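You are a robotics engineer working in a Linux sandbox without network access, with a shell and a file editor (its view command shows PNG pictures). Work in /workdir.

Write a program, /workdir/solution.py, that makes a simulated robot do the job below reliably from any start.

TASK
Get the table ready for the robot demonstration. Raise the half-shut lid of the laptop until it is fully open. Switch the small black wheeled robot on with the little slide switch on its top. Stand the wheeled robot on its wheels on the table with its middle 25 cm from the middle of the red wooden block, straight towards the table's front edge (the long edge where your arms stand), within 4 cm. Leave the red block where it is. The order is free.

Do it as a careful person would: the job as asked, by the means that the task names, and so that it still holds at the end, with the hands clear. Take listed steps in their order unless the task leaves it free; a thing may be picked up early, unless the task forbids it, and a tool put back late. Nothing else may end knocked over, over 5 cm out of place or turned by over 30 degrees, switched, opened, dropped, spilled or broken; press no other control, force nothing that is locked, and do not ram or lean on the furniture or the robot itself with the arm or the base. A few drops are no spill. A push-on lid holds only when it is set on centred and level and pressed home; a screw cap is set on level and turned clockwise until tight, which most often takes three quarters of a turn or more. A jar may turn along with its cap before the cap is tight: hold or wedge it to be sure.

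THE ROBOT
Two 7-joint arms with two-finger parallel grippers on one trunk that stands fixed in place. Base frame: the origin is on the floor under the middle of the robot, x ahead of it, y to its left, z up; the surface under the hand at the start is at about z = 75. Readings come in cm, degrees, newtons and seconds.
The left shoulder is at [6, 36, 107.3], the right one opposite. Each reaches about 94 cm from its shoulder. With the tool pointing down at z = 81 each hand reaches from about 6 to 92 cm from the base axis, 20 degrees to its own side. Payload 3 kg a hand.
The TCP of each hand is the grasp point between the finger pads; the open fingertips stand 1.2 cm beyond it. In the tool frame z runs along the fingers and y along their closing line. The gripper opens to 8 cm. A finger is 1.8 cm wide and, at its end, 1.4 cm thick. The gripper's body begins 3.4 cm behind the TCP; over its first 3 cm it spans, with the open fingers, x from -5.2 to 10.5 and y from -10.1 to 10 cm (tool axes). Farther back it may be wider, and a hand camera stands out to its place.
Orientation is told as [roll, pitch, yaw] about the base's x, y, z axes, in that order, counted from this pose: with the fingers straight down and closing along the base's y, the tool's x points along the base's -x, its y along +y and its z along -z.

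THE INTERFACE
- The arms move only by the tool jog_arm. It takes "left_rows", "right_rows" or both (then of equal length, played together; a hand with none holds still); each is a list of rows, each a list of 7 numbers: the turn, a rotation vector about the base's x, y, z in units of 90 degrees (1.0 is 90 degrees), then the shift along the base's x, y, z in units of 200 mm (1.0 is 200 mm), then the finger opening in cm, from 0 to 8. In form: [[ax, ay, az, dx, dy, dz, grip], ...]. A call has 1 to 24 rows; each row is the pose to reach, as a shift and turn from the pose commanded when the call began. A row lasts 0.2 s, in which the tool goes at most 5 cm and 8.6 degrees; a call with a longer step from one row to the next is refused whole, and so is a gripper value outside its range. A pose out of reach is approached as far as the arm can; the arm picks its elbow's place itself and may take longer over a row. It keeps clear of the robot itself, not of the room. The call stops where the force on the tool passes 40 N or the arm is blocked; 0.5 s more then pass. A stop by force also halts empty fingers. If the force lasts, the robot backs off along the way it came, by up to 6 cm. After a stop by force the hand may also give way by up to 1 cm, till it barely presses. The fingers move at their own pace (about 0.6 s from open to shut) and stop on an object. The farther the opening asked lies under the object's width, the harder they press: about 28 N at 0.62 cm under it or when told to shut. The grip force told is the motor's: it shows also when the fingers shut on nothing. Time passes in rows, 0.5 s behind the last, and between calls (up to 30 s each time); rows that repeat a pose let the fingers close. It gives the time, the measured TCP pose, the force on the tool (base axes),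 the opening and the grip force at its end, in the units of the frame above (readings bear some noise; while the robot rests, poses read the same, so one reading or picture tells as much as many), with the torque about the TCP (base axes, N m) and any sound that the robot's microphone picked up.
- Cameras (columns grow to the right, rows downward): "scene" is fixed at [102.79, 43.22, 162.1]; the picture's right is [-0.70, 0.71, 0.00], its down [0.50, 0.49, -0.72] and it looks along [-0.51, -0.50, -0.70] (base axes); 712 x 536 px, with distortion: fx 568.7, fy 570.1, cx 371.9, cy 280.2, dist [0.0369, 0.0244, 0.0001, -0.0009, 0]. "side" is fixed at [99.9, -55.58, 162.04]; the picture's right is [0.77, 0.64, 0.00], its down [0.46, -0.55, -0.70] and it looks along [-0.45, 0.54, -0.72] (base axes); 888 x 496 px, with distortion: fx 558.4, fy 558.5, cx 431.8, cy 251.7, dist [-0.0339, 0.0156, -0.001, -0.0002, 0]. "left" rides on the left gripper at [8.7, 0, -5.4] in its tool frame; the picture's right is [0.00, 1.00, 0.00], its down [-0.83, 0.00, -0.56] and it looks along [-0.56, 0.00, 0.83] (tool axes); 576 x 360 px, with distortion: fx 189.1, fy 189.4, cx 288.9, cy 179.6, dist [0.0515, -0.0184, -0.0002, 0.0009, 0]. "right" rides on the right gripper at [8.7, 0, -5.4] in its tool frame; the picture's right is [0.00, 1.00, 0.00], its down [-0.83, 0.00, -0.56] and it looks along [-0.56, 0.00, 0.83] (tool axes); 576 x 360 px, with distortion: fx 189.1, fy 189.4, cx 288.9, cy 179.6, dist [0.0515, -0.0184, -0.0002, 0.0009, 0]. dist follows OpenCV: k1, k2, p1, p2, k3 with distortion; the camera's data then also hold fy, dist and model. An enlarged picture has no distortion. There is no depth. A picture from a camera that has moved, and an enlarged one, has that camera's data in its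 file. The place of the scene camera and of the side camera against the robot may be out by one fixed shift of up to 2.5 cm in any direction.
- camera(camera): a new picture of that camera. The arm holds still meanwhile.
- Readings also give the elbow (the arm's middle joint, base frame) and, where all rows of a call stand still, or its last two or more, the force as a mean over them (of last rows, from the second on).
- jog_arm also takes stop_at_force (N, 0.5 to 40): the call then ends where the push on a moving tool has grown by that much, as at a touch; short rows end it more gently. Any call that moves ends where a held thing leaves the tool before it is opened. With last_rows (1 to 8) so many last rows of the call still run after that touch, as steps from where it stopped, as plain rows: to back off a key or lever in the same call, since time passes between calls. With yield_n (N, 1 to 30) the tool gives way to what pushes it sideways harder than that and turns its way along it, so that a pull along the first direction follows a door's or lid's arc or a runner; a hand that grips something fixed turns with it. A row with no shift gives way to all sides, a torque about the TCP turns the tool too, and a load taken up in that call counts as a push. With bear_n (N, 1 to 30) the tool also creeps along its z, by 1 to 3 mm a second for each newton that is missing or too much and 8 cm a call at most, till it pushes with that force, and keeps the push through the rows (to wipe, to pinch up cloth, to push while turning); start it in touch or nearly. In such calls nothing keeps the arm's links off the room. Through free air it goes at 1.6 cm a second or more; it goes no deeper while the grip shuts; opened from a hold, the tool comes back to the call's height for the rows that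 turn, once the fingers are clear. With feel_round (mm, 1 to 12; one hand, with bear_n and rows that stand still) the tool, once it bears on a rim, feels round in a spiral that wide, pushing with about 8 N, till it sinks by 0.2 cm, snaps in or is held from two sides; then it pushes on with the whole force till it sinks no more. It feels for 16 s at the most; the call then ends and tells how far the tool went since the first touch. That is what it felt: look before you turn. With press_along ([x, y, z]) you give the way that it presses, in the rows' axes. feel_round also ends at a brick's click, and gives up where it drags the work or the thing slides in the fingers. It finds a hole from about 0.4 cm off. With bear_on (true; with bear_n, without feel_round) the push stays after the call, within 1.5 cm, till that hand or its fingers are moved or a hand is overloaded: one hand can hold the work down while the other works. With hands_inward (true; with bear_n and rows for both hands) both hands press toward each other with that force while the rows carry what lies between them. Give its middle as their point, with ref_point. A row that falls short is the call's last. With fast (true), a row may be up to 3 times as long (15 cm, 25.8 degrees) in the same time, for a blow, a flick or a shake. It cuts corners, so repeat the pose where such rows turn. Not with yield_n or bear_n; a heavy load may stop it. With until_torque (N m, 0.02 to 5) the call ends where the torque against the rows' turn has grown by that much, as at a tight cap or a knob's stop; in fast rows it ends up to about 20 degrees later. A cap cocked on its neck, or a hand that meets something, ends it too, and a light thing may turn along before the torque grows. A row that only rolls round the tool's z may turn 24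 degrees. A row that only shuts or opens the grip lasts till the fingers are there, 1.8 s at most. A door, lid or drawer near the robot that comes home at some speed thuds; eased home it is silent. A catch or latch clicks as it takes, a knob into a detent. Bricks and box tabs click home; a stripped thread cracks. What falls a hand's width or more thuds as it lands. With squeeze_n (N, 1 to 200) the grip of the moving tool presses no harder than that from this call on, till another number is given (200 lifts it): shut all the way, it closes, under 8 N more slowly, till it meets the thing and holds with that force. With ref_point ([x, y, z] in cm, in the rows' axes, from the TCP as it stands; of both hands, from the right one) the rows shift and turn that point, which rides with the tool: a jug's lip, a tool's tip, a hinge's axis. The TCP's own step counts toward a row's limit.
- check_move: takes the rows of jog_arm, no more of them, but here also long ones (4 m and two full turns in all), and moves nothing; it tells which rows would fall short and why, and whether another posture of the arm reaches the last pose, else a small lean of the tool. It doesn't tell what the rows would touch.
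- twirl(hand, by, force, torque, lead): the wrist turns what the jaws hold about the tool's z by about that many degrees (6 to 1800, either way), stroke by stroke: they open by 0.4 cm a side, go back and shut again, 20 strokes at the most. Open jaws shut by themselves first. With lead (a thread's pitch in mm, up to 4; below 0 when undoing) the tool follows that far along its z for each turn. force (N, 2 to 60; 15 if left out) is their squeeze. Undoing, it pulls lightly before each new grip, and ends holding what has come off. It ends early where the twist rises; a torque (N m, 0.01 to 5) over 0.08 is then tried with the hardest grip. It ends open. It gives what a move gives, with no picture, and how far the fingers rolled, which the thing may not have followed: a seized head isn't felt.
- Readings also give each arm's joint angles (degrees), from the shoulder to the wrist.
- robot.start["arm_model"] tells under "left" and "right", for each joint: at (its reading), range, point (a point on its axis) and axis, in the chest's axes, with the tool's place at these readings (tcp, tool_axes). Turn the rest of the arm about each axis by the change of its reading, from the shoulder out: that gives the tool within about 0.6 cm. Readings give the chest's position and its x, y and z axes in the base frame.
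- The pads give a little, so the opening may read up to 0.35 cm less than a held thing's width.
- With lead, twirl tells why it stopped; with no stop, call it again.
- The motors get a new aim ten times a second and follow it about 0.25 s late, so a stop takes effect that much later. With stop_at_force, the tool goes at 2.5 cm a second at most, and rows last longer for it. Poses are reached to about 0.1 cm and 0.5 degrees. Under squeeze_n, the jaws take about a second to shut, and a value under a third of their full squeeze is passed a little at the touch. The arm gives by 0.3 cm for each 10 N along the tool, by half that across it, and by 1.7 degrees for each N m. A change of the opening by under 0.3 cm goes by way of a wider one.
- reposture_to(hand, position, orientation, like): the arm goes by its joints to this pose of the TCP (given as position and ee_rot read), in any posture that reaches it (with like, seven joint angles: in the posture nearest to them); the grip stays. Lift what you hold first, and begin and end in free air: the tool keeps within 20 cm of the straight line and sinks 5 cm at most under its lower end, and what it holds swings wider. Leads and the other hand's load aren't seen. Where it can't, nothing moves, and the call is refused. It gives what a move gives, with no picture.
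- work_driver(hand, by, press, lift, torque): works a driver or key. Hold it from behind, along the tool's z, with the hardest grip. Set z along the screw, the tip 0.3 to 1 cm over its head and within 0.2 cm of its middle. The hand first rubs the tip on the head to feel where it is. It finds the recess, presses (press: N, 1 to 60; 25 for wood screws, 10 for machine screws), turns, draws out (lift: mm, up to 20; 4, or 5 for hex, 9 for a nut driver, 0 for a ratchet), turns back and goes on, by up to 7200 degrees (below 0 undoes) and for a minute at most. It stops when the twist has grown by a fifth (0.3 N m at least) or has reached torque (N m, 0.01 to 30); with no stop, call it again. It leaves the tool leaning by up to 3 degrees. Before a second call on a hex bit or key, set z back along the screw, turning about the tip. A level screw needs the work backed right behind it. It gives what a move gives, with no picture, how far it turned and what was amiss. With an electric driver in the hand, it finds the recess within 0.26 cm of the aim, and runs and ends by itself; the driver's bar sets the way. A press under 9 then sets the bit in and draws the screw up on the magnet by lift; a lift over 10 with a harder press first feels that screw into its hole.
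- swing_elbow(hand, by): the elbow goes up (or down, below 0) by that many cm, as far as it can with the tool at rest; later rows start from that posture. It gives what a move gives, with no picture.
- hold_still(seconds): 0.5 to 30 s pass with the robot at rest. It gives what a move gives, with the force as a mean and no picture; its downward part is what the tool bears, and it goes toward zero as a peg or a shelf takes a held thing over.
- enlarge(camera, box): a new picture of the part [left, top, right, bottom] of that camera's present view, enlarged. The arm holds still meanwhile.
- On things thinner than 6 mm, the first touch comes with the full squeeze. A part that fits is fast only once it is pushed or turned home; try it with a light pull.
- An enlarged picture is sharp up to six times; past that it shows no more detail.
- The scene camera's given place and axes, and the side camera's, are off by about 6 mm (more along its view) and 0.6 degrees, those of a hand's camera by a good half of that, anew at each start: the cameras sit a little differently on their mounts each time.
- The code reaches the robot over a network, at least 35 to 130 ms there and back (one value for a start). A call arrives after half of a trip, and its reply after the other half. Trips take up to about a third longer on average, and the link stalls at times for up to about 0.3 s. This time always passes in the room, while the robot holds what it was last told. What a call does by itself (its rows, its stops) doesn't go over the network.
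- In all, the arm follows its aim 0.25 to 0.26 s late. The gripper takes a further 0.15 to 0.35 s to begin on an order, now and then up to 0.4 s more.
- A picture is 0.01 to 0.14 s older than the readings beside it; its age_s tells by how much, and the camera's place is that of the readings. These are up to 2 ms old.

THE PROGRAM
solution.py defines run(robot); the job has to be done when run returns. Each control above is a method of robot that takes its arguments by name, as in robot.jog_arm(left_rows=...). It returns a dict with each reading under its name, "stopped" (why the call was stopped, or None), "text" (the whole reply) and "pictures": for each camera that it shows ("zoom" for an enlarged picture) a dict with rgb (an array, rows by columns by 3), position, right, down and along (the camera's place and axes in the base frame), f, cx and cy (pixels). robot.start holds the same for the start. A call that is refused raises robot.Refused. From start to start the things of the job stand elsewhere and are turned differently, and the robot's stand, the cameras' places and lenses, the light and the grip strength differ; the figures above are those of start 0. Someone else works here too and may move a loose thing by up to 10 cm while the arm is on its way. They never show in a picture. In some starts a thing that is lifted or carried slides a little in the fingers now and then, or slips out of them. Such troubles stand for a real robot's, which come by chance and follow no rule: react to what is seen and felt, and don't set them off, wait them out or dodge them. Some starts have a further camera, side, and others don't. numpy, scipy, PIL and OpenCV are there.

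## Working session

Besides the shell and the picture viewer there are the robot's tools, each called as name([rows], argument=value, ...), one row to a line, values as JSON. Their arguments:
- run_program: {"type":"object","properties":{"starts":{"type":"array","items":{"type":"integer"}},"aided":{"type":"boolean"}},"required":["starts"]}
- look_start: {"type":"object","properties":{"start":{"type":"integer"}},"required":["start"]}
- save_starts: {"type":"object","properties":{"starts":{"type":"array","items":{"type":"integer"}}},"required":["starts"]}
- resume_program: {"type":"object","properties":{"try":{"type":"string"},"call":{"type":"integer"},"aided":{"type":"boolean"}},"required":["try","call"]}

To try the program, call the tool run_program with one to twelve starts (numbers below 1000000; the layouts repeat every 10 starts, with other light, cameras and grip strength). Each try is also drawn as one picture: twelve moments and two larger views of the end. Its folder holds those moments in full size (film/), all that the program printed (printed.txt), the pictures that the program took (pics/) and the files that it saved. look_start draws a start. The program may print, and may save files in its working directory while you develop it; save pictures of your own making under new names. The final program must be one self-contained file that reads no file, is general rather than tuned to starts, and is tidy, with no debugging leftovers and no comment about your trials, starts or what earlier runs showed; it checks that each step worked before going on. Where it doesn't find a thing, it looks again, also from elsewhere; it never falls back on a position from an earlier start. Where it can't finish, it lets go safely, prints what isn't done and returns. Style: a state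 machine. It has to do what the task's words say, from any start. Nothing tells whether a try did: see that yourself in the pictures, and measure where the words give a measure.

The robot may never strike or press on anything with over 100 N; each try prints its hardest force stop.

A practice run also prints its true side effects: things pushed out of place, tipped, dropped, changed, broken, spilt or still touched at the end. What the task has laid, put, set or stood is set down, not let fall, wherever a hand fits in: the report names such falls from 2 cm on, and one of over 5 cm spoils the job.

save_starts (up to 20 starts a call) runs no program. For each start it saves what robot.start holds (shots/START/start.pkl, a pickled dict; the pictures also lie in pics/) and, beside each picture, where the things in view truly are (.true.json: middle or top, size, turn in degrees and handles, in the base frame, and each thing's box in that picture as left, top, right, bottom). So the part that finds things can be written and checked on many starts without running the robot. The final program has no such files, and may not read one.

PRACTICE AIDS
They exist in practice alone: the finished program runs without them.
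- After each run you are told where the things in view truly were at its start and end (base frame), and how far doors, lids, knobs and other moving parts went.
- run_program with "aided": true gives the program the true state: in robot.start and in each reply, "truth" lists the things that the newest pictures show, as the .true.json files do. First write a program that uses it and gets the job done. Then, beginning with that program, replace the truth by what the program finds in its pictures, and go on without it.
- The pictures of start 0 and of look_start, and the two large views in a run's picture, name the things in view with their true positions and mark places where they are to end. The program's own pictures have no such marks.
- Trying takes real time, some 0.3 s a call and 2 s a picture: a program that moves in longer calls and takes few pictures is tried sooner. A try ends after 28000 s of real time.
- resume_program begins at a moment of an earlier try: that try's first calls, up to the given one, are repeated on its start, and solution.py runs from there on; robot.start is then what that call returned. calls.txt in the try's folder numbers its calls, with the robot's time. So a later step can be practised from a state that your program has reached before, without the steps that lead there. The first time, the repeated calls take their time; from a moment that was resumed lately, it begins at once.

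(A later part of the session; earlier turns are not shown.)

```bash
cd /workdir && sed -n 860,1270p solution.py
```

```text
                state = {'recover': self.finish, 'finish': None}.get(name, self.recover)

    def may(self, state):
        return self.tries[state.__name__] < self.MOST_TRIES[state.__name__]

    # what is known

    def goal(self):
        """Where the rover's middle belongs, kept far enough from the edge for it to stand."""
        point, outward = self.front_edge
        goal = self.block + GOAL_DISTANCE * outward
        return goal - outward * max(0.0, (goal - point) @ outward + ROVER_RADIUS - 0.5)

    def lid_is_open(self):
        return self.laptop is not None and self.laptop.angle >= LID_OPEN

    def is_at_goal(self, rover):
        return (rover is not None and self.block is not None
                and flat_distance(rover.origin, self.goal()) <= GOAL_TOLERANCE)

    def likely_rover(self):
        return self.rover or next(iter(self.rover_spots), None)

    def is_clear(self, poses, but=None):
        """Whether the hand keeps off the things on the table, save the one it is to touch."""
        points = np.concatenate([pose.world(HAND_POINTS) for pose in poses])
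        columns, rover = [], self.likely_rover()
        if self.block is not None:
            columns.append((self.block, BLOCK_RADIUS, BLOCK_HEIGHT))
        if rover is not None and but != 'rover':
            columns += [(rover.origin, ROVER_RADIUS, BOARD_HEIGHT + 1.5),
                        (rover.origin, WIRES_RADIUS, ROVER_HEIGHT)]
        for middle, radius, height in columns:
            beside = np.linalg.norm(points[:, :2] - middle[:2], axis=1) > radius + 1.5
            if not np.all(beside | (points[:, 2] > TABLE_Z + height + 1.0)):
                return False
        return but == 'laptop' or self.laptop is None or not self.laptop.meets(points, 2.5)

    def route(self, start, goal):
        """The rover's shortest way past the block and the laptop, by one corner at most."""
        point, outward = self.front_edge
        room = min(ROVER_RADIUS + BLOCK_RADIUS + 2.0, flat_distance(start, self.block))

        def is_free(corners):
            points = np.concatenate([np.linspace(a, b, 25) for a, b in zip(corners, corners[1:])])
            points = points[np.linalg.norm(points - start, axis=1) > 3.0]
            return (np.all(np.linalg.norm(points[:, :2] - self.block[:2], axis=1) >= room)
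                    and np.all((points - point) @ outward < 1.0 - ROVER_RADIUS)
                    and not (self.laptop and self.laptop.covers(points, ROVER_RADIUS)))

        middle = (start + goal) / 2
        ways = [[start, goal]] + [[start, middle + [x, y, 0], goal]
                                  for x, y in product(range(-32, 33, 4), repeat=2)]
        ways.sort(key=lambda corners: np.linalg.norm(np.diff(corners, axis=0), axis=1).sum())
        return next(filter(is_free, ways), None)

    # the choice of hands

    def arms_by_ease(self, *points):
        return sorted(self.arms, key=lambda arm: arm.strain(points))

    def use(self, arm):
        """Make 'arm' the one at work, with the other out of its way."""
        if arm is not self.arm:
            for other in self.arms:
                if other is not arm:
                    other.fly(other.rest)
            self.arm = arm
        return arm

    def use_carrier(self):
        """Work with the arm that more easily reaches both the rover and its goal."""
        points = [self.goal()] if self.block is not None else []
        if self.likely_rover() is not None:
            points.append(self.likely_rover().origin)
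        return self.use(self.arms_by_ease(*points)[self.hands_swapped])

    def out_of_reach(self, what):
        """The setback after which the other hand has its turn with the rover."""
        self.hands_swapped = not self.hands_swapped
        self.fresh.discard('rover')
        return Setback(f'the {self.arm.name} hand cannot {what}')

    # shared moves

    def looks(self, target, ways, wanted=1, half=None, beyond=0.0):
        """Pictures by the arm at work, in the first of the ways that are clear and in reach."""
        arm, views = self.arm, []
        for distance, outwards, tilt in ways:
            heading = arm.bearing_to(target) + arm.side * outwards
            pose = looking_at(target, distance, heading, tilt, beyond)
            if len(views) < wanted and self.is_clear([pose]) and arm.reaches([pose]):
                arm.fly(pose)
                views.append(arm.picture(target, half))
        return views

    def measure_rover(self, view, rough):
        """The rover's exact place, from a view from above and as many more as it takes."""
        gauge, top = self.arm.gauge, rough.world(BOARD_HEIGHT * UP)
        if gauge.settled:
            rover = gauge.measure([view], rough)
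            if self.is_at_goal(rover) and is_switched_on(view, rover):
                return rover
        views = [view, *self.looks(top, ROVER_SIDE_LOOKS, wanted=2, half=6.5),
                 *self.looks(top, ROVER_CROSS_LOOKS, half=6.5)]
        return gauge.measure(views, rough) if len(views) > 2 else None

    def come_up_to(self, pose, grip):
        """Go to the stand-off of a pose at the rover, with a last look at it on the way."""
        arm, top = self.arm, self.rover.world(BOARD_HEIGHT * UP)
        self.inspected = False
        self.fresh.discard('rover')
        outwards = arm.side * (arm.lean_and_heading(pose)[3] - arm.bearing_to(top))
        views = self.looks(top, [(21, outwards, tilt) for tilt in (14, 24, 4, 34)], half=6.0)
        if not views:
            raise self.out_of_reach('get a close look at the wheeled robot')
        rover = arm.gauge.measure(views, self.rover)
        if rover is None or flat_distance(rover.origin, self.rover.origin) > 0.3:
            raise Setback('the wheeled robot is not where it was seen')
        arm.grip = grip
        if not arm.follow([pose.back(STAND_OFF)], 2.0):
            raise Setback('the hand was held up above the wheeled robot')

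    def close_in(self, pose):
        """From the stand-off down to 'pose', ever slower; False where the fingers touch."""
        arm = self.arm
        return (arm.follow([pose.back(4.5)], 1.0)
                and arm.follow([pose.back(3.0)], 0.4, stop_at_force=3.0)
                and arm.slide(pose.back(1.0).position, 0.25, stop_at_force=3.0)
                and arm.slide(pose.position, 0.12, stop_at_force=3.0))

    def ease_home(self, arc):
        """Push the lid gently along the last of its arc, and give the angle that it reaches.

        A touch short of the stop counts only when it is felt again at the same angle.
        """
        arm, reached = self.arm, LID_NEAR_STOP
        for _ in range(8):
            rest = [pose for angle, pose in arc.items() if angle > reached]
            ended = arm.follow(rest, 0.2, turning=False, stop_at_force=2.5)
            before, reached = reached, self.laptop.angle_of(arm.pose.world([0, 0, TIP]))
            if ended or reached >= LID_STOP or LID_OPEN < reached < before + 0.5:
                break
            arm.slide(arm.pose.back(0.3).position, 0.3)
        return reached

    # plans

    def plan_lid_push(self):
        """The first way to push the lid that is clear and in reach, with its arm at work."""
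        ends = [end for end in PUSH_ENDS if end > self.laptop.angle + 3]
        arms = self.arms_by_ease(self.laptop.middle())
        for end, arm, along, pitch, camera_up in product(ends, arms, PUSH_PLACES, PUSH_PITCHES,
                                                         (True, False)):
            way_in, arc = lid_push(self.laptop, arm.side * along, pitch, camera_up, end)
            poses = way_in + list(arc.values())[::-6][::-1]
            if self.is_clear(poses, but='laptop') and self.use(arm).reaches(poses):
                return way_in, arc
        self.lid_waits = True
        raise Setback('there is no clear way to the lid')

    def plan_carry(self):
        """A grasp that is clear and in reach all the way, and the hand's poses at the corners."""
        rover = self.rover
        corners = self.route(rover.origin, np.r_[self.goal()[:2], rover.z])
        if corners is None:
            self.fresh -= {'block', 'rover'}
            raise Setback('there is no free way for the wheeled robot')
        for turn, flipped in product((0, 45, -45, 90, -90), (False, True)):
            grasp = grasp_pose(rover, flipped)
            stops = [grasp_pose(Place(*at, rover.yaw + turn), flipped) for at in corners[1:]]
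            away = stops[-1].back(STAND_OFF)
            poses = [grasp.back(STAND_OFF), grasp, *stops, away, away.raised_to(CRUISE_Z)]
            if self.is_clear(poses, but='rover') and self.arm.reaches(poses):
                return grasp, stops
        raise self.out_of_reach('carry the wheeled robot to its place')

    def plan_pinch(self):
        """A pose at the switch that is clear and in reach, aimed a little differently each time."""
        nudge = PINCH_NUDGES[(self.tries['switch_on'] - 1) % len(PINCH_NUDGES)]
        for flipped in (True, False):
            pinch = pinch_pose(self.rover, flipped, nudge)
            poses = [pinch.back(STAND_OFF), pinch]
            if self.is_clear(poses, but='rover') and self.arm.reaches(poses):
                return pinch
        raise self.out_of_reach('get at the switch')

    # states

    def next_look(self, thing, rough_place, look):
        """The state that brings a thing up to date, or None where none is needed or left."""
        if thing in self.fresh or not self.may(look):
            return None
        if rough_place is not None:
            return look
        return self.survey if self.may(self.survey) else None

    def decide(self):
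        """Choose the next step from what is known."""
        look = self.next_look('laptop', self.laptop_spot, self.look_at_laptop)
        if look:
            return look
        lid_due = 'laptop' in self.fresh and not self.lid_is_open() and self.may(self.raise_lid)
        if lid_due and not self.lid_waits:
            return self.raise_lid
        look = (self.next_look('block', self.block, self.look_at_block)
                or self.next_look('rover', self.likely_rover(), self.look_at_rover))
        if look:
            return look
        if 'rover' in self.fresh:
            if 'block' in self.fresh and not self.is_at_goal(self.rover) and self.may(self.pick_up):
                return self.pick_up
            if not self.switched_on and self.may(self.switch_on):
                return self.switch_on
        if lid_due:
            return self.raise_lid
        return self.inspect if not self.inspected and self.may(self.inspect) else self.finish

    def survey(self):
        """Look over the table with both hands, from another place each time."""
        x, y, z = SURVEY_PLACES[self.tries['survey'] - 1]
        for arm in sorted(self.arms, key=lambda arm: arm.side * arm.pose.position[1]):
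            self.arm = arm
            arm.fly(Pose(np.array([x, arm.side * y, z], float), FINGERS_DOWN))
        self.arm, views = None, []
        for arm in self.arms:
            views.append(arm.picture())
            arm.fly(Pose(arm.pose.position, rot('y', 30) @ FINGERS_DOWN))
            views.append(arm.picture())
        self.front_edge = self.front_edge or find_front_edge(views)
        if self.front_edge is None:
            raise Setback('the front edge of the table was not found')
        if self.block is None:
            self.block = find_block(views)
        if self.laptop_spot is None:
            self.laptop_spot = spot_laptop(views, self.front_edge)
        if self.rover is None:
            self.rover_spots = spot_rover(views)
        return self.decide

    def look_at_laptop(self):
        """Measure the laptop's place and the angle of its lid in two pictures."""
        spot, last = self.laptop_spot, self.laptop
        self.use(self.arms_by_ease(spot.origin)[0])
        was_missed = last is None and self.tries['look_at_laptop'] > 1
        ways = LAPTOP_LOOKS[::-1] if was_missed else LAPTOP_LOOKS
        middle = spot.origin if last is None else last.outline()[0].mean(axis=0)
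        views = self.looks(np.r_[middle[:2], TABLE_Z + 7], ways, wanted=2, half=29, beyond=16)
        self.laptop = find_laptop(views, spot) if views else None
        if self.laptop is None:
            self.laptop_spot = None
            raise Setback('the laptop is not where it was expected')
        self.laptop_spot = self.laptop.place.moved_to(self.laptop.middle())
        self.fresh.add('laptop')
        return self.decide

    def raise_lid(self):
        """Slip the shut fingers under the lid's edge and push it round to its stop."""
        way_in, arc = self.plan_lid_push()
        arm, laptop = self.arm, self.laptop
        self.inspected = False
        self.fresh.discard('laptop')
        arm.fly(way_in[0])
        seen, support = fit_laptop([arm.picture()], laptop)
        moved = np.linalg.norm(seen.outline()[0] - laptop.outline()[0], axis=1).max()
        if support < GOOD_SUPPORT / 2 or moved > 2.0:
            raise Setback('the laptop is not where it was seen')
        arm.set_grip(0.0, squeeze_n=200)
        if not (arm.follow(way_in[1:2], 0.5, stop_at_force=4.0)
                and arm.follow(way_in[2:], 0.4, stop_at_force=3.0)):
            raise Setback('the fingers met something on their way under the lid')
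        swing = [pose for angle, pose in arc.items() if angle < LID_NEAR_STOP]
        if not arm.follow(swing, 1.0, turning=False, stop_at_force=9.0):
            raise Setback('the lid does not give way')
        self.laptop = replace(laptop, angle=self.ease_home(arc))
        arm.withdraw()
        return self.decide

    def look_at_block(self):
        self.use_carrier()
        views = self.looks(self.block, BLOCK_LOOKS)
        if not views:
            raise self.out_of_reach('get a look at the red block')
        self.block = find_block(views)
        if self.block is None:
            raise Setback('the red block is not where it was expected')
        self.fresh.add('block')
        return self.decide

    def look_at_rover(self):
        """Find the rover from above, measure it and read its switch."""
        arm, spot = self.use_carrier(), self.likely_rover()
        others = [] if self.rover else self.rover_spots[1:]
        for _ in range(3):          # until the camera is over it
            views = self.looks(spot.world(BOARD_HEIGHT * UP), ROVER_TOP_LOOKS)
            if not views:
                raise self.out_of_reach('get a look at the wheeled robot')
            aim, spot = spot, next((found for found in spot_rover(views)
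                                    if flat_distance(found.origin, spot.origin) < 20), None)
            self.rover, self.rover_spots = None, ([spot] if spot else []) + others
            if spot is None:
                raise Setback('the wheeled robot is not where it was expected')
            if flat_distance(spot.origin, aim.origin) < 4:
                break
        view = arm.picture(spot.world(BOARD_HEIGHT * UP), 9.0)
        rough = match_rover(view, spot, 3.0)
        self.rover = rough and self.measure_rover(view, rough)
        if self.rover is None:          # two looks with each hand, then on to the next spot
            self.missed_looks += 1
            self.hands_swapped ^= self.missed_looks % 2 == 0
            if self.missed_looks % 4 == 0:
                self.rover_spots = others
            raise Setback('the wheeled robot could not be made out')
        self.rover_spots, self.missed_looks = [], 0
        self.switched_on = is_switched_on(view, self.rover)
        self.fresh.add('rover')
        return self.decide

    def pick_up(self):
        """Grasp the rover by the sides of its boards and lift it just off the table."""
        arm = self.use_carrier()
        grasp, stops = self.plan_carry()
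        self.come_up_to(grasp, GRASP_OPEN)
        empty_force = arm.upward_force(1.0)
        if not self.close_in(grasp):
            raise Setback('the fingers met something on their way round the wheeled robot')
        self.load = load = Load(arm, arm.pose.position[2], empty_force)
        arm.set_grip(GRASP_SHUT, rows=6, squeeze_n=200)
        if not GRASP_WIDTHS[0] < arm.gap < GRASP_WIDTHS[1]:
            raise Setback(f'the fingers shut to {arm.gap} cm, not on the boards')
        load.gap = arm.gap
        arm.slide(arm.pose.position + CARRY_HEIGHT * UP, 0.2)
        lifted = [Pose(np.r_[stop.position[:2], load.floor + CARRY_HEIGHT], stop.axes)
                  for stop in stops]
        load.way = tuple(arm.between(lifted, CARRY_STRETCH, 20.0))
        return self.carry

    def carry(self):
        """One stretch of the way, after making sure that the rover is still held."""
        arm, load = self.arm, self.load
        if not load.is_firm():
            raise Setback('the wheeled robot has slipped in the fingers')
        if not load.way:
            return self.set_down
        turning = not np.allclose(load.way[-1].axes, arm.pose.axes, atol=0.04)
        if not arm.follow(load.way[:1], 0.5, turning, stop_at_force=6.0):
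            raise Setback('the carry was held up')
        load.way = load.way[1:]
        return self.carry

    def set_down(self):
        """Stand the rover on the table where the hand is, and take the hand away."""
        load, self.load = self.load, None
        self.rover = self.rover.moved_to(self.arm.pose.position)
        load.let_go()
        self.arm.withdraw()
        return self.decide

    def switch_on(self):
        """Pinch the knob over to its far end."""
        arm = self.use_carrier()
        pinch = self.plan_pinch()
        self.come_up_to(pinch, PINCH_OPEN)
        self.close_in(pinch)
        if np.linalg.norm(arm.pose.position - pinch.position) > 0.4:
            raise Setback('the fingers met something on their way to the switch')
        arm.set_grip(PINCH_SHUT, rows=8, squeeze_n=5)
        arm.set_grip(PINCH_RELEASE)
        arm.withdraw()
        return self.decide

    def inspect(self):
        """Look at everything once more, as others may have moved things meanwhile."""
        self.fresh.clear()
        self.inspected = True
        return self.decide

    def recover(self):
        """Put down what is held, and get the working hand up and out of where it is."""
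        if self.load is not None:
            return self.set_down
        if self.arm is not None:
            height = self.arm.pose.position[2]
            if height < CRUISE_Z - 12:
                self.arm.withdraw()
            elif height < CRUISE_Z - 1:
                self.arm.climb()
        return self.decide

    def finish(self):
        """Tell what is not done, and park both hands."""
        placed = (self.is_at_goal(self.rover)
                  and flat_distance(self.goal(), self.block) > GOAL_DISTANCE - GOAL_TOLERANCE)
        undone = [text for text, thing, done in (
            ('the lid is not seen to be fully open', 'laptop', self.lid_is_open()),
            ('the wheeled robot is not seen to be switched on', 'rover', self.switched_on),
            ('the wheeled robot is not seen to stand at its place', 'rover', placed))
            if not (done and thing in self.fresh)]
        for arm in sorted(self.arms, key=lambda arm: arm is not self.arm):
            try:
                arm.fly(arm.rest)
            except Setback as setback:
                undone.append(str(setback))
        print('Not done: ' + '; '.join(undone) + '.' if undone else 'The table is ready.')


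def run(robot):
    Job(robot).run()
```

run_program(starts=[440110,451221,462332,473443,484554,495665,506776,517887,528998,539009], aided=false)

```text
start 440110: the program ran to its end; ended at 415 s after 273 calls; force stops 0; side effects: none; picture: runs/025_start440110/film.png
truly, at the start (base frame, cm): laptop lid middle [85.7, -15.3, 83.4], turned to 35.0 degrees (shut 0.0, open 105.0); robot power switch middle [55.1, -11.2, 84.6], slid to 0.0 (shut 0.0, open 0.7); wheeled robot middle [54.0, -9.7, 81.4], turned -140.0 degrees; table middle [69.5, 40.0, 37.5], turned -90.0 degrees; obstacle block middle [58.8, 18.3, 79.5], turned 0.0 degrees; right robot wheel middle [58.8, -12.5, 77.9], turned to -0.0 degrees (shut 0.0, open 360.0); left robot wheel middle [52.1, -4.4, 77.9], turned to -0.0 degrees (shut 0.0, open 360.0)
truly, at the end (base frame, cm): laptop lid middle [98.7, -27.1, 84.6], turned to 130.0 degrees (shut 0.0, open 105.0); robot power switch middle [35.1, 16.1, 84.6], slid to 0.7 (shut 0.0, open 0.7); wheeled robot middle [33.5, 17.2, 81.4], turned -141.0 degrees; table middle [69.5, 40.0, 37.5], turned -90.0 degrees
truly, parts that move: laptop lid turns from 0 (shut) to 105 (open) degrees: 35 at the start, 35 to 130 on the way, 130 at the end; robot power switch slides from 0 (shut) to 7 (open) mm: 0 at the start, 0 to 7 on the way, 7 at the end; right robot wheel turns from 0 (shut) to 360 (open) degrees: -0 at the start, -0.5 to 5.8 on the way, 3.5 at the end; left robot wheel turns from 0 (shut) to 360 (open) degrees: -0 at the start, -0 to 9.5 on the way, 7.5 at the end; trackpad slides from 0 (shut) to 1 (open) mm: -0 at the start, -0 to -0 on the way, -0 at the end; down arrow key slides from 0 (shut) to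 2 (open) mm: -0 at the start, -0 to -0 on the way, -0 at the end; up arrow key slides from 0 (shut) to 2 (open) mm: -0 at the start, -0 to -0 on the way, -0 at the end; right arrow key slides from 0 (shut) to 2 (open) mm: -0 at the start, -0 to -0 on the way, -0 at the end
carry: the carry was held up
carry: the wheeled robot has slipped in the fingers
The table is ready.

start 451221: the program ran to its end; ended at 285 s after 189 calls; force stops 0; side effects: none; picture: runs/025_start451221/film.png
truly, at the start (base frame, cm): laptop lid middle [85.7, -20.3, 83.4], turned to 35.0 degrees (shut 0.0, open 105.0); wheeled robot middle [54.0, -14.7, 81.4], turned -140.0 degrees; table middle [69.5, 35.0, 37.5], turned -90.0 degrees; obstacle block middle [59.8, 22.3, 79.5], turned 0.0 degrees
truly, at the end (base frame, cm): laptop lid middle [98.7, -32.1, 84.6], turned to 130.0 degrees (shut 0.0, open 105.0); robot power switch middle [37.0, 21.2, 84.6], slid to 0.7 (shut 0.0, open 0.7); wheeled robot middle [35.4, 22.3, 81.4], turned -141.0 degrees; table middle [69.5, 35.0, 37.5], turned -90.0 degrees
truly, parts that move: laptop lid turns from 0 (shut) to 105 (open) degrees: 35 at the start, 35 to 130 on the way, 130 at the end; right robot wheel turns from 0 (shut) to 360 (open) degrees: -0 at the start, -2 to 0.3 on the way, -2 at the end; left robot wheel turns from 0 (shut) to 360 (open) degrees: -0 at the start, -0.6 to 0.8 on the way, -0.6 at the end; trackpad slides from 0 (shut) to 1 (open) mm: -0 at the start, -0 to -0 on the way, -0 at the end; down arrow key slides from 0 (shut) to 2 (open) mm: -0 at the start, -0 to -0 on the way, -0 at the end; up arrow key slides from 0 (shut) to 2 (open) mm: -0 at the start, -0 to -0 on the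 way, -0 at the end; right arrow key slides from 0 (shut) to 2 (open) mm: -0 at the start, -0 to -0 on the way, -0 at the end; left arrow key slides from 0 (shut) to 2 (open) mm: -0 at the start, -0 to -0 on the way, -0 at the end
The table is ready.

start 462332: the program ran to its end; ended at 321 s after 213 calls; force stops 0; side effects: none; picture: runs/025_start462332/film.png
truly, at the start (base frame, cm): laptop lid middle [85.7, -10.3, 83.4], turned to 35.0 degrees (shut 0.0, open 105.0); wheeled robot middle [54.0, -4.7, 81.4], turned -140.0 degrees; table middle [69.5, 45.0, 37.5], turned -90.0 degrees; obstacle block middle [56.4, 26.4, 79.5], turned 0.0 degrees; left robot wheel middle [52.1, 0.6, 77.9], turned to -0.0 degrees (shut 0.0, open 360.0)
truly, at the end (base frame, cm): laptop lid middle [98.7, -22.1, 84.6], turned to 130.0 degrees (shut 0.0, open 105.0); robot power switch middle [33.1, 25.0, 84.6], slid to 0.7 (shut 0.0, open 0.7); wheeled robot middle [31.5, 26.1, 81.4], turned -141.0 degrees; table middle [69.5, 45.0, 37.5], turned -90.0 degrees
truly, parts that move: laptop lid turns from 0 (shut) to 105 (open) degrees: 35 at the start, 35 to 130 on the way, 130 at the end; left robot wheel turns from 0 (shut) to 360 (open) degrees: -0 at the start, -1.3 to 0.7 on the way, -1.2 at the end; right robot wheel turns from 0 (shut) to 360 (open) degrees: -0 at the start, -1.9 to 0.9 on the way, -1.8 at the end; trackpad slides from 0 (shut) to 1 (open) mm: -0 at the start, -0 to -0 on the way, -0 at the end; right arrow key slides from 0 (shut) to 2 (open) mm: -0 at the start, -0 to -0 on the way, -0 at the end; second shift key slides from 0 (shut) to 2 (open) mm: -0 at the start, -0 to -0 on the way, -0 at the end; space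 key slides from 0 (shut) to 2 (open) mm: -0 at the start, -0 to -0 on the way, -0 at the end; enter key slides from 0 (shut) to 2 (open) mm: -0 at the start, -0 to -0 on the way, -0 at the end
The table is ready.

start 473443: the program ran to its end; ended at 339 s after 220 calls; force stops 0; side effects: none; picture: runs/025_start473443/film.png
truly, at the start (base frame, cm): laptop lid middle [85.7, -15.3, 83.4], turned to 35.0 degrees (shut 0.0, open 105.0); robot power switch middle [55.1, -11.2, 84.6], slid to 0.0 (shut 0.0, open 0.7); wheeled robot middle [54.0, -9.7, 81.4], turned -140.0 degrees; table middle [69.5, 40.0, 37.5], turned -90.0 degrees; obstacle block middle [56.6, 27.1, 79.5], turned 0.0 degrees; right robot wheel middle [58.8, -12.5, 77.9], turned to -0.0 degrees (shut 0.0, open 360.0); left robot wheel middle [52.1, -4.4, 77.9], turned to -0.0 degrees (shut 0.0, open 360.0); stop button middle [94.5, 13.0, 77.4], slid to -0.0 (shut 0.0, open 0.0); approach button middle [94.1, 9.3, 77.4], slid to -0.0 (shut 0.0, open 0.0); run button middle [94.8, 16.7, 77.4], slid to -0.0 (shut 0.0, open 0.0); teach one button middle [96.9, 12.8, 79.0], slid to -0.0 (shut 0.0, open 0.0); train button middle [96.6, 9.1, 79.0], slid to -0.0 (shut 0.0, open 0.0); teach zero button middle [97.3, 16.5, 79.0], slid to -0.0 (shut 0.0, open 0.0); trackpad middle [79.4, -9.6, 76.2], slid to -0.0 (shut 0.0, open 0.1); phone middle [96.3, 12.6, 78.1], turned -95.0 degrees
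truly, at the end (base frame, cm): laptop lid middle [98.7, -27.1, 84.6], turned to 130.0 degrees (shut 0.0, open 105.0); robot power switch middle [33.1, 26.0, 84.6], slid to 0.7 (shut 0.0, open 0.7); wheeled robot middle [31.5, 27.1, 81.4], turned -142.0 degrees; table middle [69.5, 40.0, 37.5], turned -90.0 degrees
truly, parts that move: laptop lid turns from 0 (shut) to 105 (open) degrees: 35 at the start, 35 to 130 on the way, 130 at the end; robot power switch slides from 0 (shut) to 7 (open) mm: 0 at the start, 0 to 7 on the way, 7 at the end; right robot wheel turns from 0 (shut) to 360 (open) degrees: -0 at the start, -3.7 to 0.3 on the way, -3.7 at the end; left robot wheel turns from 0 (shut) to 360 (open) degrees: -0 at the start, -2.2 to 0.2 on the way, -2.2 at the end; stop button slides from 0 (shut) to 0 (open) mm: -0 at the start, -0 to -0 on the way, -0 at the end; approach button slides from 0 (shut) to 0 (open) mm: -0 at the start, -0 to -0 on the way, -0 at the end; run button slides from 0 (shut) to 0 (open) mm: -0 at the start, -0 to -0 on the way, -0 at the end; teach one button slides from 0 (shut) to 0 (open) mm: -0 at the start, -0 to -0 on the way, -0 at the end
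The table is ready.

start 484554: the program ran to its end; ended at 276 s after 183 calls; force stops 0; side effects: none; picture: runs/025_start484554/film.png
truly, at the start (base frame, cm): laptop lid middle [85.7, -15.3, 83.4], turned to 35.0 degrees (shut 0.0, open 105.0); wheeled robot middle [54.0, -9.7, 81.4], turned -140.0 degrees; table middle [69.5, 40.0, 37.5], turned -90.0 degrees; obstacle block middle [61.8, 16.2, 79.5], turned 0.0 degrees; right robot wheel middle [58.8, -12.5, 77.9], turned to -0.0 degrees (shut 0.0, open 360.0)
truly, at the end (base frame, cm): laptop lid middle [98.7, -27.1, 84.6], turned to 130.0 degrees (shut 0.0, open 105.0); robot power switch middle [38.6, 14.7, 84.6], slid to 0.7 (shut 0.0, open 0.7); wheeled robot middle [37.0, 15.8, 81.4], turned -141.0 degrees; table middle [69.5, 40.0, 37.5], turned -90.0 degrees
truly, parts that move: laptop lid turns from 0 (shut) to 105 (open) degrees: 35 at the start, 35 to 130 on the way, 130 at the end; right robot wheel turns from 0 (shut) to 360 (open) degrees: -0 at the start, -2.4 to 0.4 on the way, -2.4 at the end; left robot wheel turns from 0 (shut) to 360 (open) degrees: -0 at the start, -0 to 1.2 on the way, 0.1 at the end; trackpad slides from 0 (shut) to 1 (open) mm: -0 at the start, -0 to -0 on the way, -0 at the end; down arrow key slides from 0 (shut) to 2 (open) mm: -0 at the start, -0 to -0 on the way, -0 at the end; up arrow key slides from 0 (shut) to 2 (open) mm: -0 at the start, -0 to -0 on the way, -0 at the end; right arrow key slides from 0 (shut) to 2 (open) mm: -0 at the start, -0 to -0 on the way, -0 at the end; left arrow key slides from 0 (shut) to 2 (open) mm: -0 at the start, -0 to -0 on the way, -0 at the end
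The table is ready.

start 495665: the program ran to its end; ended at 339 s after 232 calls; force stops 0; side effects: none; picture: runs/025_start495665/film.png
truly, at the start (base frame, cm): laptop lid middle [85.7, -15.3, 83.4], turned to 35.0 degrees (shut 0.0, open 105.0); wheeled robot middle [54.0, -9.7, 81.4], turned -140.0 degrees; table middle [69.5, 40.0, 37.5], turned -90.0 degrees; obstacle block middle [62.2, 17.9, 79.5], turned 0.0 degrees; left robot wheel middle [52.1, -4.4, 77.9], turned to -0.0 degrees (shut 0.0, open 360.0); right robot wheel middle [58.8, -12.5, 77.9], turned to -0.0 degrees (shut 0.0, open 360.0)
truly, at the end (base frame, cm): laptop lid middle [98.7, -27.1, 84.6], turned to 130.0 degrees (shut 0.0, open 105.0); robot power switch middle [38.6, 17.0, 84.6], slid to 0.7 (shut 0.0, open 0.7); wheeled robot middle [37.0, 18.1, 81.4], turned -141.0 degrees; table middle [69.5, 40.0, 37.5], turned -90.0 degrees
truly, parts that move: laptop lid turns from 0 (shut) to 105 (open) degrees: 35 at the start, 35 to 130 on the way, 130 at the end; left robot wheel turns from 0 (shut) to 360 (open) degrees: -0 at the start, -0.9 to 3.4 on the way, 2.8 at the end; right robot wheel turns from 0 (shut) to 360 (open) degrees: -0 at the start, -3 to -0 on the way, -3 at the end; trackpad slides from 0 (shut) to 1 (open) mm: -0 at the start, -0 to -0 on the way, -0 at the end; down arrow key slides from 0 (shut) to 2 (open) mm: -0 at the start, -0 to -0 on the way, -0 at the end; up arrow key slides from 0 (shut) to 2 (open) mm: -0 at the start, -0 to -0 on the way, -0 at the end; right arrow key slides from 0 (shut) to 2 (open) mm: -0 at the start, -0 to -0 on the way, -0 at the end; left arrow key slides from 0 (shut) to 2 (open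) mm: -0 at the start, -0 to -0 on the way, -0 at the end
carry: the wheeled robot has slipped in the fingers
The table is ready.

start 506776: the program ran to its end; ended at 289 s after 185 calls; force stops 0; side effects: none; picture: runs/025_start506776/film.png
truly, at the start (base frame, cm): laptop lid middle [85.7, -20.3, 83.4], turned to 35.0 degrees (shut 0.0, open 105.0); robot power switch middle [55.1, -16.2, 84.6], slid to 0.0 (shut 0.0, open 0.7); wheeled robot middle [54.0, -14.7, 81.4], turned -140.0 degrees; table middle [69.5, 35.0, 37.5], turned -90.0 degrees; obstacle block middle [63.3, 10.8, 79.5], turned 0.0 degrees; right robot wheel middle [58.8, -17.5, 77.9], turned to -0.0 degrees (shut 0.0, open 360.0)
truly, at the end (base frame, cm): laptop lid middle [98.7, -32.1, 84.6], turned to 130.0 degrees (shut 0.0, open 105.0); robot power switch middle [39.7, 9.2, 84.6], slid to 0.7 (shut 0.0, open 0.7); wheeled robot middle [38.1, 10.3, 81.4], turned -141.0 degrees; table middle [69.5, 35.0, 37.5], turned -90.0 degrees
truly, parts that move: laptop lid turns from 0 (shut) to 105 (open) degrees: 35 at the start, 35 to 130 on the way, 130 at the end; robot power switch slides from 0 (shut) to 7 (open) mm: 0 at the start, 0 to 7 on the way, 7 at the end; right robot wheel turns from 0 (shut) to 360 (open) degrees: -0 at the start, -3.6 to 0.4 on the way, -3.6 at the end; left robot wheel turns from 0 (shut) to 360 (open) degrees: -0 at the start, -1.3 to 0.4 on the way, -1.3 at the end; trackpad slides from 0 (shut) to 1 (open) mm: -0 at the start, -0 to -0 on the way, -0 at the end; down arrow key slides from 0 (shut) to 2 (open) mm: -0 at the start, -0 to -0 on the way, -0 at the end; up arrow key slides from 0 (shut) to 2 (open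) mm: -0 at the start, -0 to -0 on the way, -0 at the end; right arrow key slides from 0 (shut) to 2 (open) mm: -0 at the start, -0 to -0 on the way, -0 at the end
The table is ready.

start 517887: the program ran to its end; ended at 300 s after 190 calls; force stops 0; side effects: none; picture: runs/025_start517887/film.png
truly, at the start (base frame, cm): laptop lid middle [85.7, -20.3, 83.4], turned to 35.0 degrees (shut 0.0, open 105.0); robot power switch middle [55.1, -16.2, 84.6], slid to 0.0 (shut 0.0, open 0.7); wheeled robot middle [54.0, -14.7, 81.4], turned -140.0 degrees; table middle [69.5, 35.0, 37.5], turned -90.0 degrees; obstacle block middle [58.4, 20.4, 79.5], turned 0.0 degrees
truly, at the end (base frame, cm): laptop lid middle [98.7, -32.1, 84.6], turned to 130.0 degrees (shut 0.0, open 105.0); robot power switch middle [35.4, 19.4, 84.6], slid to 0.7 (shut 0.0, open 0.7); wheeled robot middle [33.8, 20.5, 81.4], turned -141.0 degrees; table middle [69.5, 35.0, 37.5], turned -90.0 degrees
truly, parts that move: laptop lid turns from 0 (shut) to 105 (open) degrees: 35 at the start, 35 to 130 on the way, 130 at the end; robot power switch slides from 0 (shut) to 7 (open) mm: 0 at the start, 0 to 7 on the way, 7 at the end; right robot wheel turns from 0 (shut) to 360 (open) degrees: -0 at the start, -0 to 3.3 on the way, 0.3 at the end; left robot wheel turns from 0 (shut) to 360 (open) degrees: -0 at the start, -0.2 to 3 on the way, 1 at the end; trackpad slides from 0 (shut) to 1 (open) mm: -0 at the start, -0 to -0 on the way, -0 at the end; down arrow key slides from 0 (shut) to 2 (open) mm: -0 at the start, -0 to -0 on the way, -0 at the end; up arrow key slides from 0 (shut) to 2 (open) mm: -0 at the start, -0 to -0 on the way, -0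 at the end; right arrow key slides from 0 (shut) to 2 (open) mm: -0 at the start, -0 to -0 on the way, -0 at the end
The table is ready.

start 528998: the program ran to its end; ended at 280 s after 187 calls; force stops 0; side effects: none; picture: runs/025_start528998/film.png
truly, at the start (base frame, cm): laptop lid middle [85.7, -5.3, 83.4], turned to 35.0 degrees (shut 0.0, open 105.0); robot power switch middle [55.1, -1.2, 84.6], slid to 0.0 (shut 0.0, open 0.7); wheeled robot middle [54.0, 0.3, 81.4], turned -140.0 degrees; table middle [69.5, 50.0, 37.5], turned -90.0 degrees; obstacle block middle [57.9, 25.1, 79.5], turned 0.0 degrees; right robot wheel middle [58.8, -2.5, 77.9], turned to -0.0 degrees (shut 0.0, open 360.0); right arrow key middle [75.7, -13.5, 76.2], slid to -0.0 (shut 0.0, open 0.2); second shift key middle [77.9, -13.9, 76.2], slid to -0.0 (shut 0.0, open 0.2); enter key middle [79.0, -15.6, 76.2], slid to -0.0 (shut 0.0, open 0.2); backslash key middle [79.9, -17.4, 76.2], slid to -0.0 (shut 0.0, open 0.2); down arrow key middle [77.0, -12.1, 76.2], slid to -0.0 (shut 0.0, open 0.2)
truly, at the end (base frame, cm): laptop lid middle [98.6, -17.0, 84.7], turned to 129.1 degrees (shut 0.0, open 105.0); robot power switch middle [34.0, 23.3, 84.6], slid to 0.7 (shut 0.0, open 0.7); wheeled robot middle [32.4, 24.4, 81.4], turned -141.0 degrees; table middle [69.5, 50.0, 37.5], turned -90.0 degrees
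truly, parts that move: laptop lid turns from 0 (shut) to 105 (open) degrees: 35 at the start, 35 to 129.1 on the way, 129.1 at the end; robot power switch slides from 0 (shut) to 7 (open) mm: 0 at the start, 0 to 7 on the way, 7 at the end; right robot wheel turns from 0 (shut) to 360 (open) degrees: -0 at the start, -1.1 to 1.1 on the way, -1.1 at the end; right arrow key slides from 0 (shut) to 2 (open) mm: -0 at the start, -0 to -0 on the way, -0 at the end; second shift key slides from 0 (shut) to 2 (open) mm: -0 at the start, -0 to -0 on the way, -0 at the end; enter key slides from 0 (shut) to 2 (open) mm: -0 at the start, -0 to -0 on the way, -0 at the end; backslash key slides from 0 (shut) to 2 (open) mm: -0 at the start, -0 to -0 on the way, -0 at the end; down arrow key slides from 0 (shut) to 2 (open) mm: -0 at the start, -0 to -0 on the way, -0 at the end
The table is ready.

start 539009: the program ran to its end; ended at 461 s after 317 calls; force stops 0; side effects: none; picture: runs/025_start539009/film.png
truly, at the start (base frame, cm): laptop lid middle [85.7, -15.3, 83.4], turned to 35.0 degrees (shut 0.0, open 105.0); wheeled robot middle [54.0, -9.7, 81.4], turned -140.0 degrees; table middle [69.5, 40.0, 37.5], turned -90.0 degrees; right robot wheel middle [58.8, -12.5, 77.9], turned to -0.0 degrees (shut 0.0, open 360.0); right arrow key middle [75.7, -23.5, 76.2], slid to -0.0 (shut 0.0, open 0.2); down arrow key middle [77.0, -22.1, 76.2], slid to -0.0 (shut 0.0, open 0.2); second shift key middle [77.9, -23.9, 76.2], slid to -0.0 (shut 0.0, open 0.2); enter key middle [79.0, -25.6, 76.2], slid to -0.0 (shut 0.0, open 0.2); up arrow key middle [78.3, -20.7, 76.2], slid to -0.0 (shut 0.0, open 0.2); obstacle block middle [61.1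, 22.8, 79.5], turned 0.0 degrees; slash key middle [80.0, -21.7, 76.2], slid to -0.0 (shut 0.0, open 0.2); quote key middle [80.7, -23.6, 76.2], slid to -0.0 (shut 0.0, open 0.2); left arrow key middle [79.5, -19.3, 76.2], slid to -0.0 (shut 0.0, open 0.2); left robot wheel middle [52.1, -4.4, 77.9], turned to -0.0 degrees (shut 0.0, open 360.0); full stop key middle [81.3, -20.3, 76.2], slid to -0.0 (shut 0.0, open 0.2); semicolon key middle [82.0, -22.2, 76.2], slid to -0.0 (shut 0.0, open 0.2)
truly, at the end (base frame, cm): laptop lid middle [98.7, -27.1, 84.6], turned to 130.0 degrees (shut 0.0, open 105.0); robot power switch middle [37.3, 21.5, 84.6], slid to 0.7 (shut 0.0, open 0.7); wheeled robot middle [35.7, 22.6, 81.4], turned -141.0 degrees; table middle [69.5, 40.0, 37.5], turned -90.0 degrees
truly, parts that move: laptop lid turns from 0 (shut) to 105 (open) degrees: 35 at the start, 35 to 130 on the way, 130 at the end; right robot wheel turns from 0 (shut) to 360 (open) degrees: -0 at the start, -0 to 10.9 on the way, 9.7 at the end; right arrow key slides from 0 (shut) to 2 (open) mm: -0 at the start, -0 to -0 on the way, -0 at the end; down arrow key slides from 0 (shut) to 2 (open) mm: -0 at the start, -0 to -0 on the way, -0 at the end; second shift key slides from 0 (shut) to 2 (open) mm: -0 at the start, -0 to -0 on the way, -0 at the end; enter key slides from 0 (shut) to 2 (open) mm: -0 at the start, -0 to -0 on the way, -0 at the end; up arrow key slides from 0 (shut) to 2 (open) mm: -0 at the start, -0 to -0 on the way, -0 at the end; slash key slides from 0 (shut) to 2 (open) mm: -0 at the start, -0 to -0 on the way, -0 at the end
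carry: the wheeled robot has slipped in the fingers
carry: the carry was held up
carry: the wheeled robot has slipped in the fingers
The table is ready.
```

```bash
cd /workdir && md5sum solution.py && ls -d runs/025_* && python3 - <<'E'
import math
r={440110:((58.8,18.3),(33.5,17.2),130.0),451221:((59.8,22.3),(35.4,22.3),130.0),462332:((56.4,26.4),(31.5,26.1),130.0),473443:((56.6,27.1),(31.5,27.1),130.0),484554:((61.8,16.2),(37.0,15.8),130.0),495665:((62.2,17.9),(37.0,18.1),130.0),506776:((63.3,10.8),(38.1,10.3),130.0),517887:((58.4,20.4),(33.8,20.5),130.0),528998:((57.9,25.1),(32.4,24.4),129.1),539009:((61.1,22.8),(35.7,22.6),130.0)}
for s,(b,e,l) in r.items():
    print(s,'off goal %.2f cm'%math.hypot(b[0]-25-e[0],b[1]-e[1]),'lid',l)
E
for d in runs/025_*; do echo "== $d"; cat $d/printed.txt; done; ls runs/025_start539009
```

```text
04c38bf6b525d2b331546f5d5a05d245  solution.py
runs/025_start440110
runs/025_start451221
runs/025_start462332
runs/025_start473443
runs/025_start484554
runs/025_start495665
runs/025_start506776
runs/025_start517887
runs/025_start528998
runs/025_start539009
440110 off goal 1.14 cm lid 130.0
451221 off goal 0.60 cm lid 130.0
462332 off goal 0.32 cm lid 130.0
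473443 off goal 0.10 cm lid 130.0
484554 off goal 0.45 cm lid 130.0
495665 off goal 0.28 cm lid 130.0
506776 off goal 0.54 cm lid 130.0
517887 off goal 0.41 cm lid 130.0
528998 off goal 0.86 cm lid 129.1
539009 off goal 0.45 cm lid 130.0
== runs/025_start440110
carry: the carry was held up
carry: the wheeled robot has slipped in the fingers
The table is ready.
== runs/025_start451221
The table is ready.
== runs/025_start462332
The table is ready.
== runs/025_start473443
The table is ready.
== runs/025_start484554
The table is ready.
== runs/025_start495665
carry: the wheeled robot has slipped in the fingers
The table is ready.
== runs/025_start506776
The table is ready.
== runs/025_start517887
The table is ready.
== runs/025_start528998
The table is ready.
== runs/025_start539009
carry: the wheeled robot has slipped in the fingers
carry: the carry was held up
carry: the wheeled robot has slipped in the fingers
The table is ready.
calls.txt
film
film.png
pics
printed.txt
solution.py
```

View /workdir/runs/025_start539009/film.png

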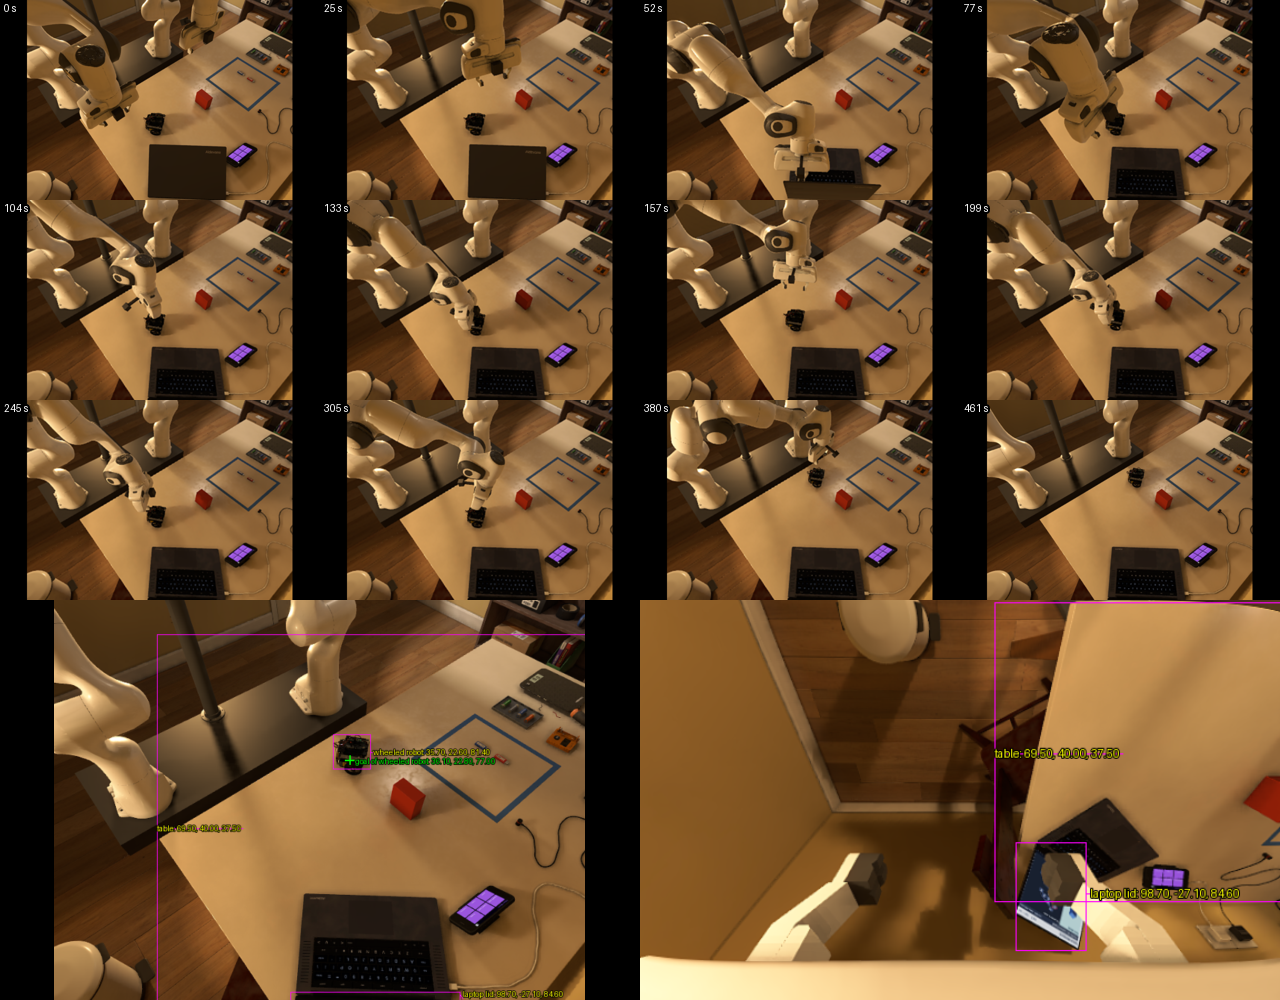

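```bash
cd /workdir && for s in 440110 495665 539009; do echo "== $s"; cmp runs/025_start$s/solution.py solution.py && echo same file; grep -n -i -E "stop|slip|left the|leaves|thud|sound" runs/025_start$s/calls.txt | cut -c1-220 | grep -v -E "stop_at_force[^a-z]*$" | head -12; done; echo; sed -n 95,135p runs/025_start539009/calls.txt | cut -c1-200
```

```text
== 440110
same file
== 495665
same file
== 539009
same file

95 146.6 s jog_arm
96 148.5 s jog_arm
97 150.1 s jog_arm
98 151.2 s jog_arm
99 151.3 s check_move
100 152.6 s jog_arm
101 152.7 s check_move
102 157.5 s jog_arm
103 158.5 s hold_still
104 158.6 s camera
105 159.7 s hold_still
106 159.8 s enlarge
107 160.5 s check_move
108 163.7 s jog_arm
109 164.7 s hold_still
110 164.8 s enlarge
111 164.9 s check_move
112 168.8 s jog_arm
113 169.9 s hold_still
114 169.9 s enlarge
115 170.0 s check_move
116 175.5 s jog_arm
117 176.7 s jog_arm
118 177.7 s hold_still
119 177.8 s enlarge
120 178.2 s check_move
121 178.3 s check_move
122 178.4 s check_move
123 183.1 s jog_arm
124 184.2 s hold_still
125 184.2 s enlarge
126 186.3 s jog_arm
127 187.8 s hold_still
128 189.2 s jog_arm
129 190.6 s jog_arm
130 192.9 s jog_arm
131 195.1 s jog_arm
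132 197.2 s jog_arm
133 198.8 s jog_arm
134 199.9 s hold_still
135 202.0 s jog_arm
```

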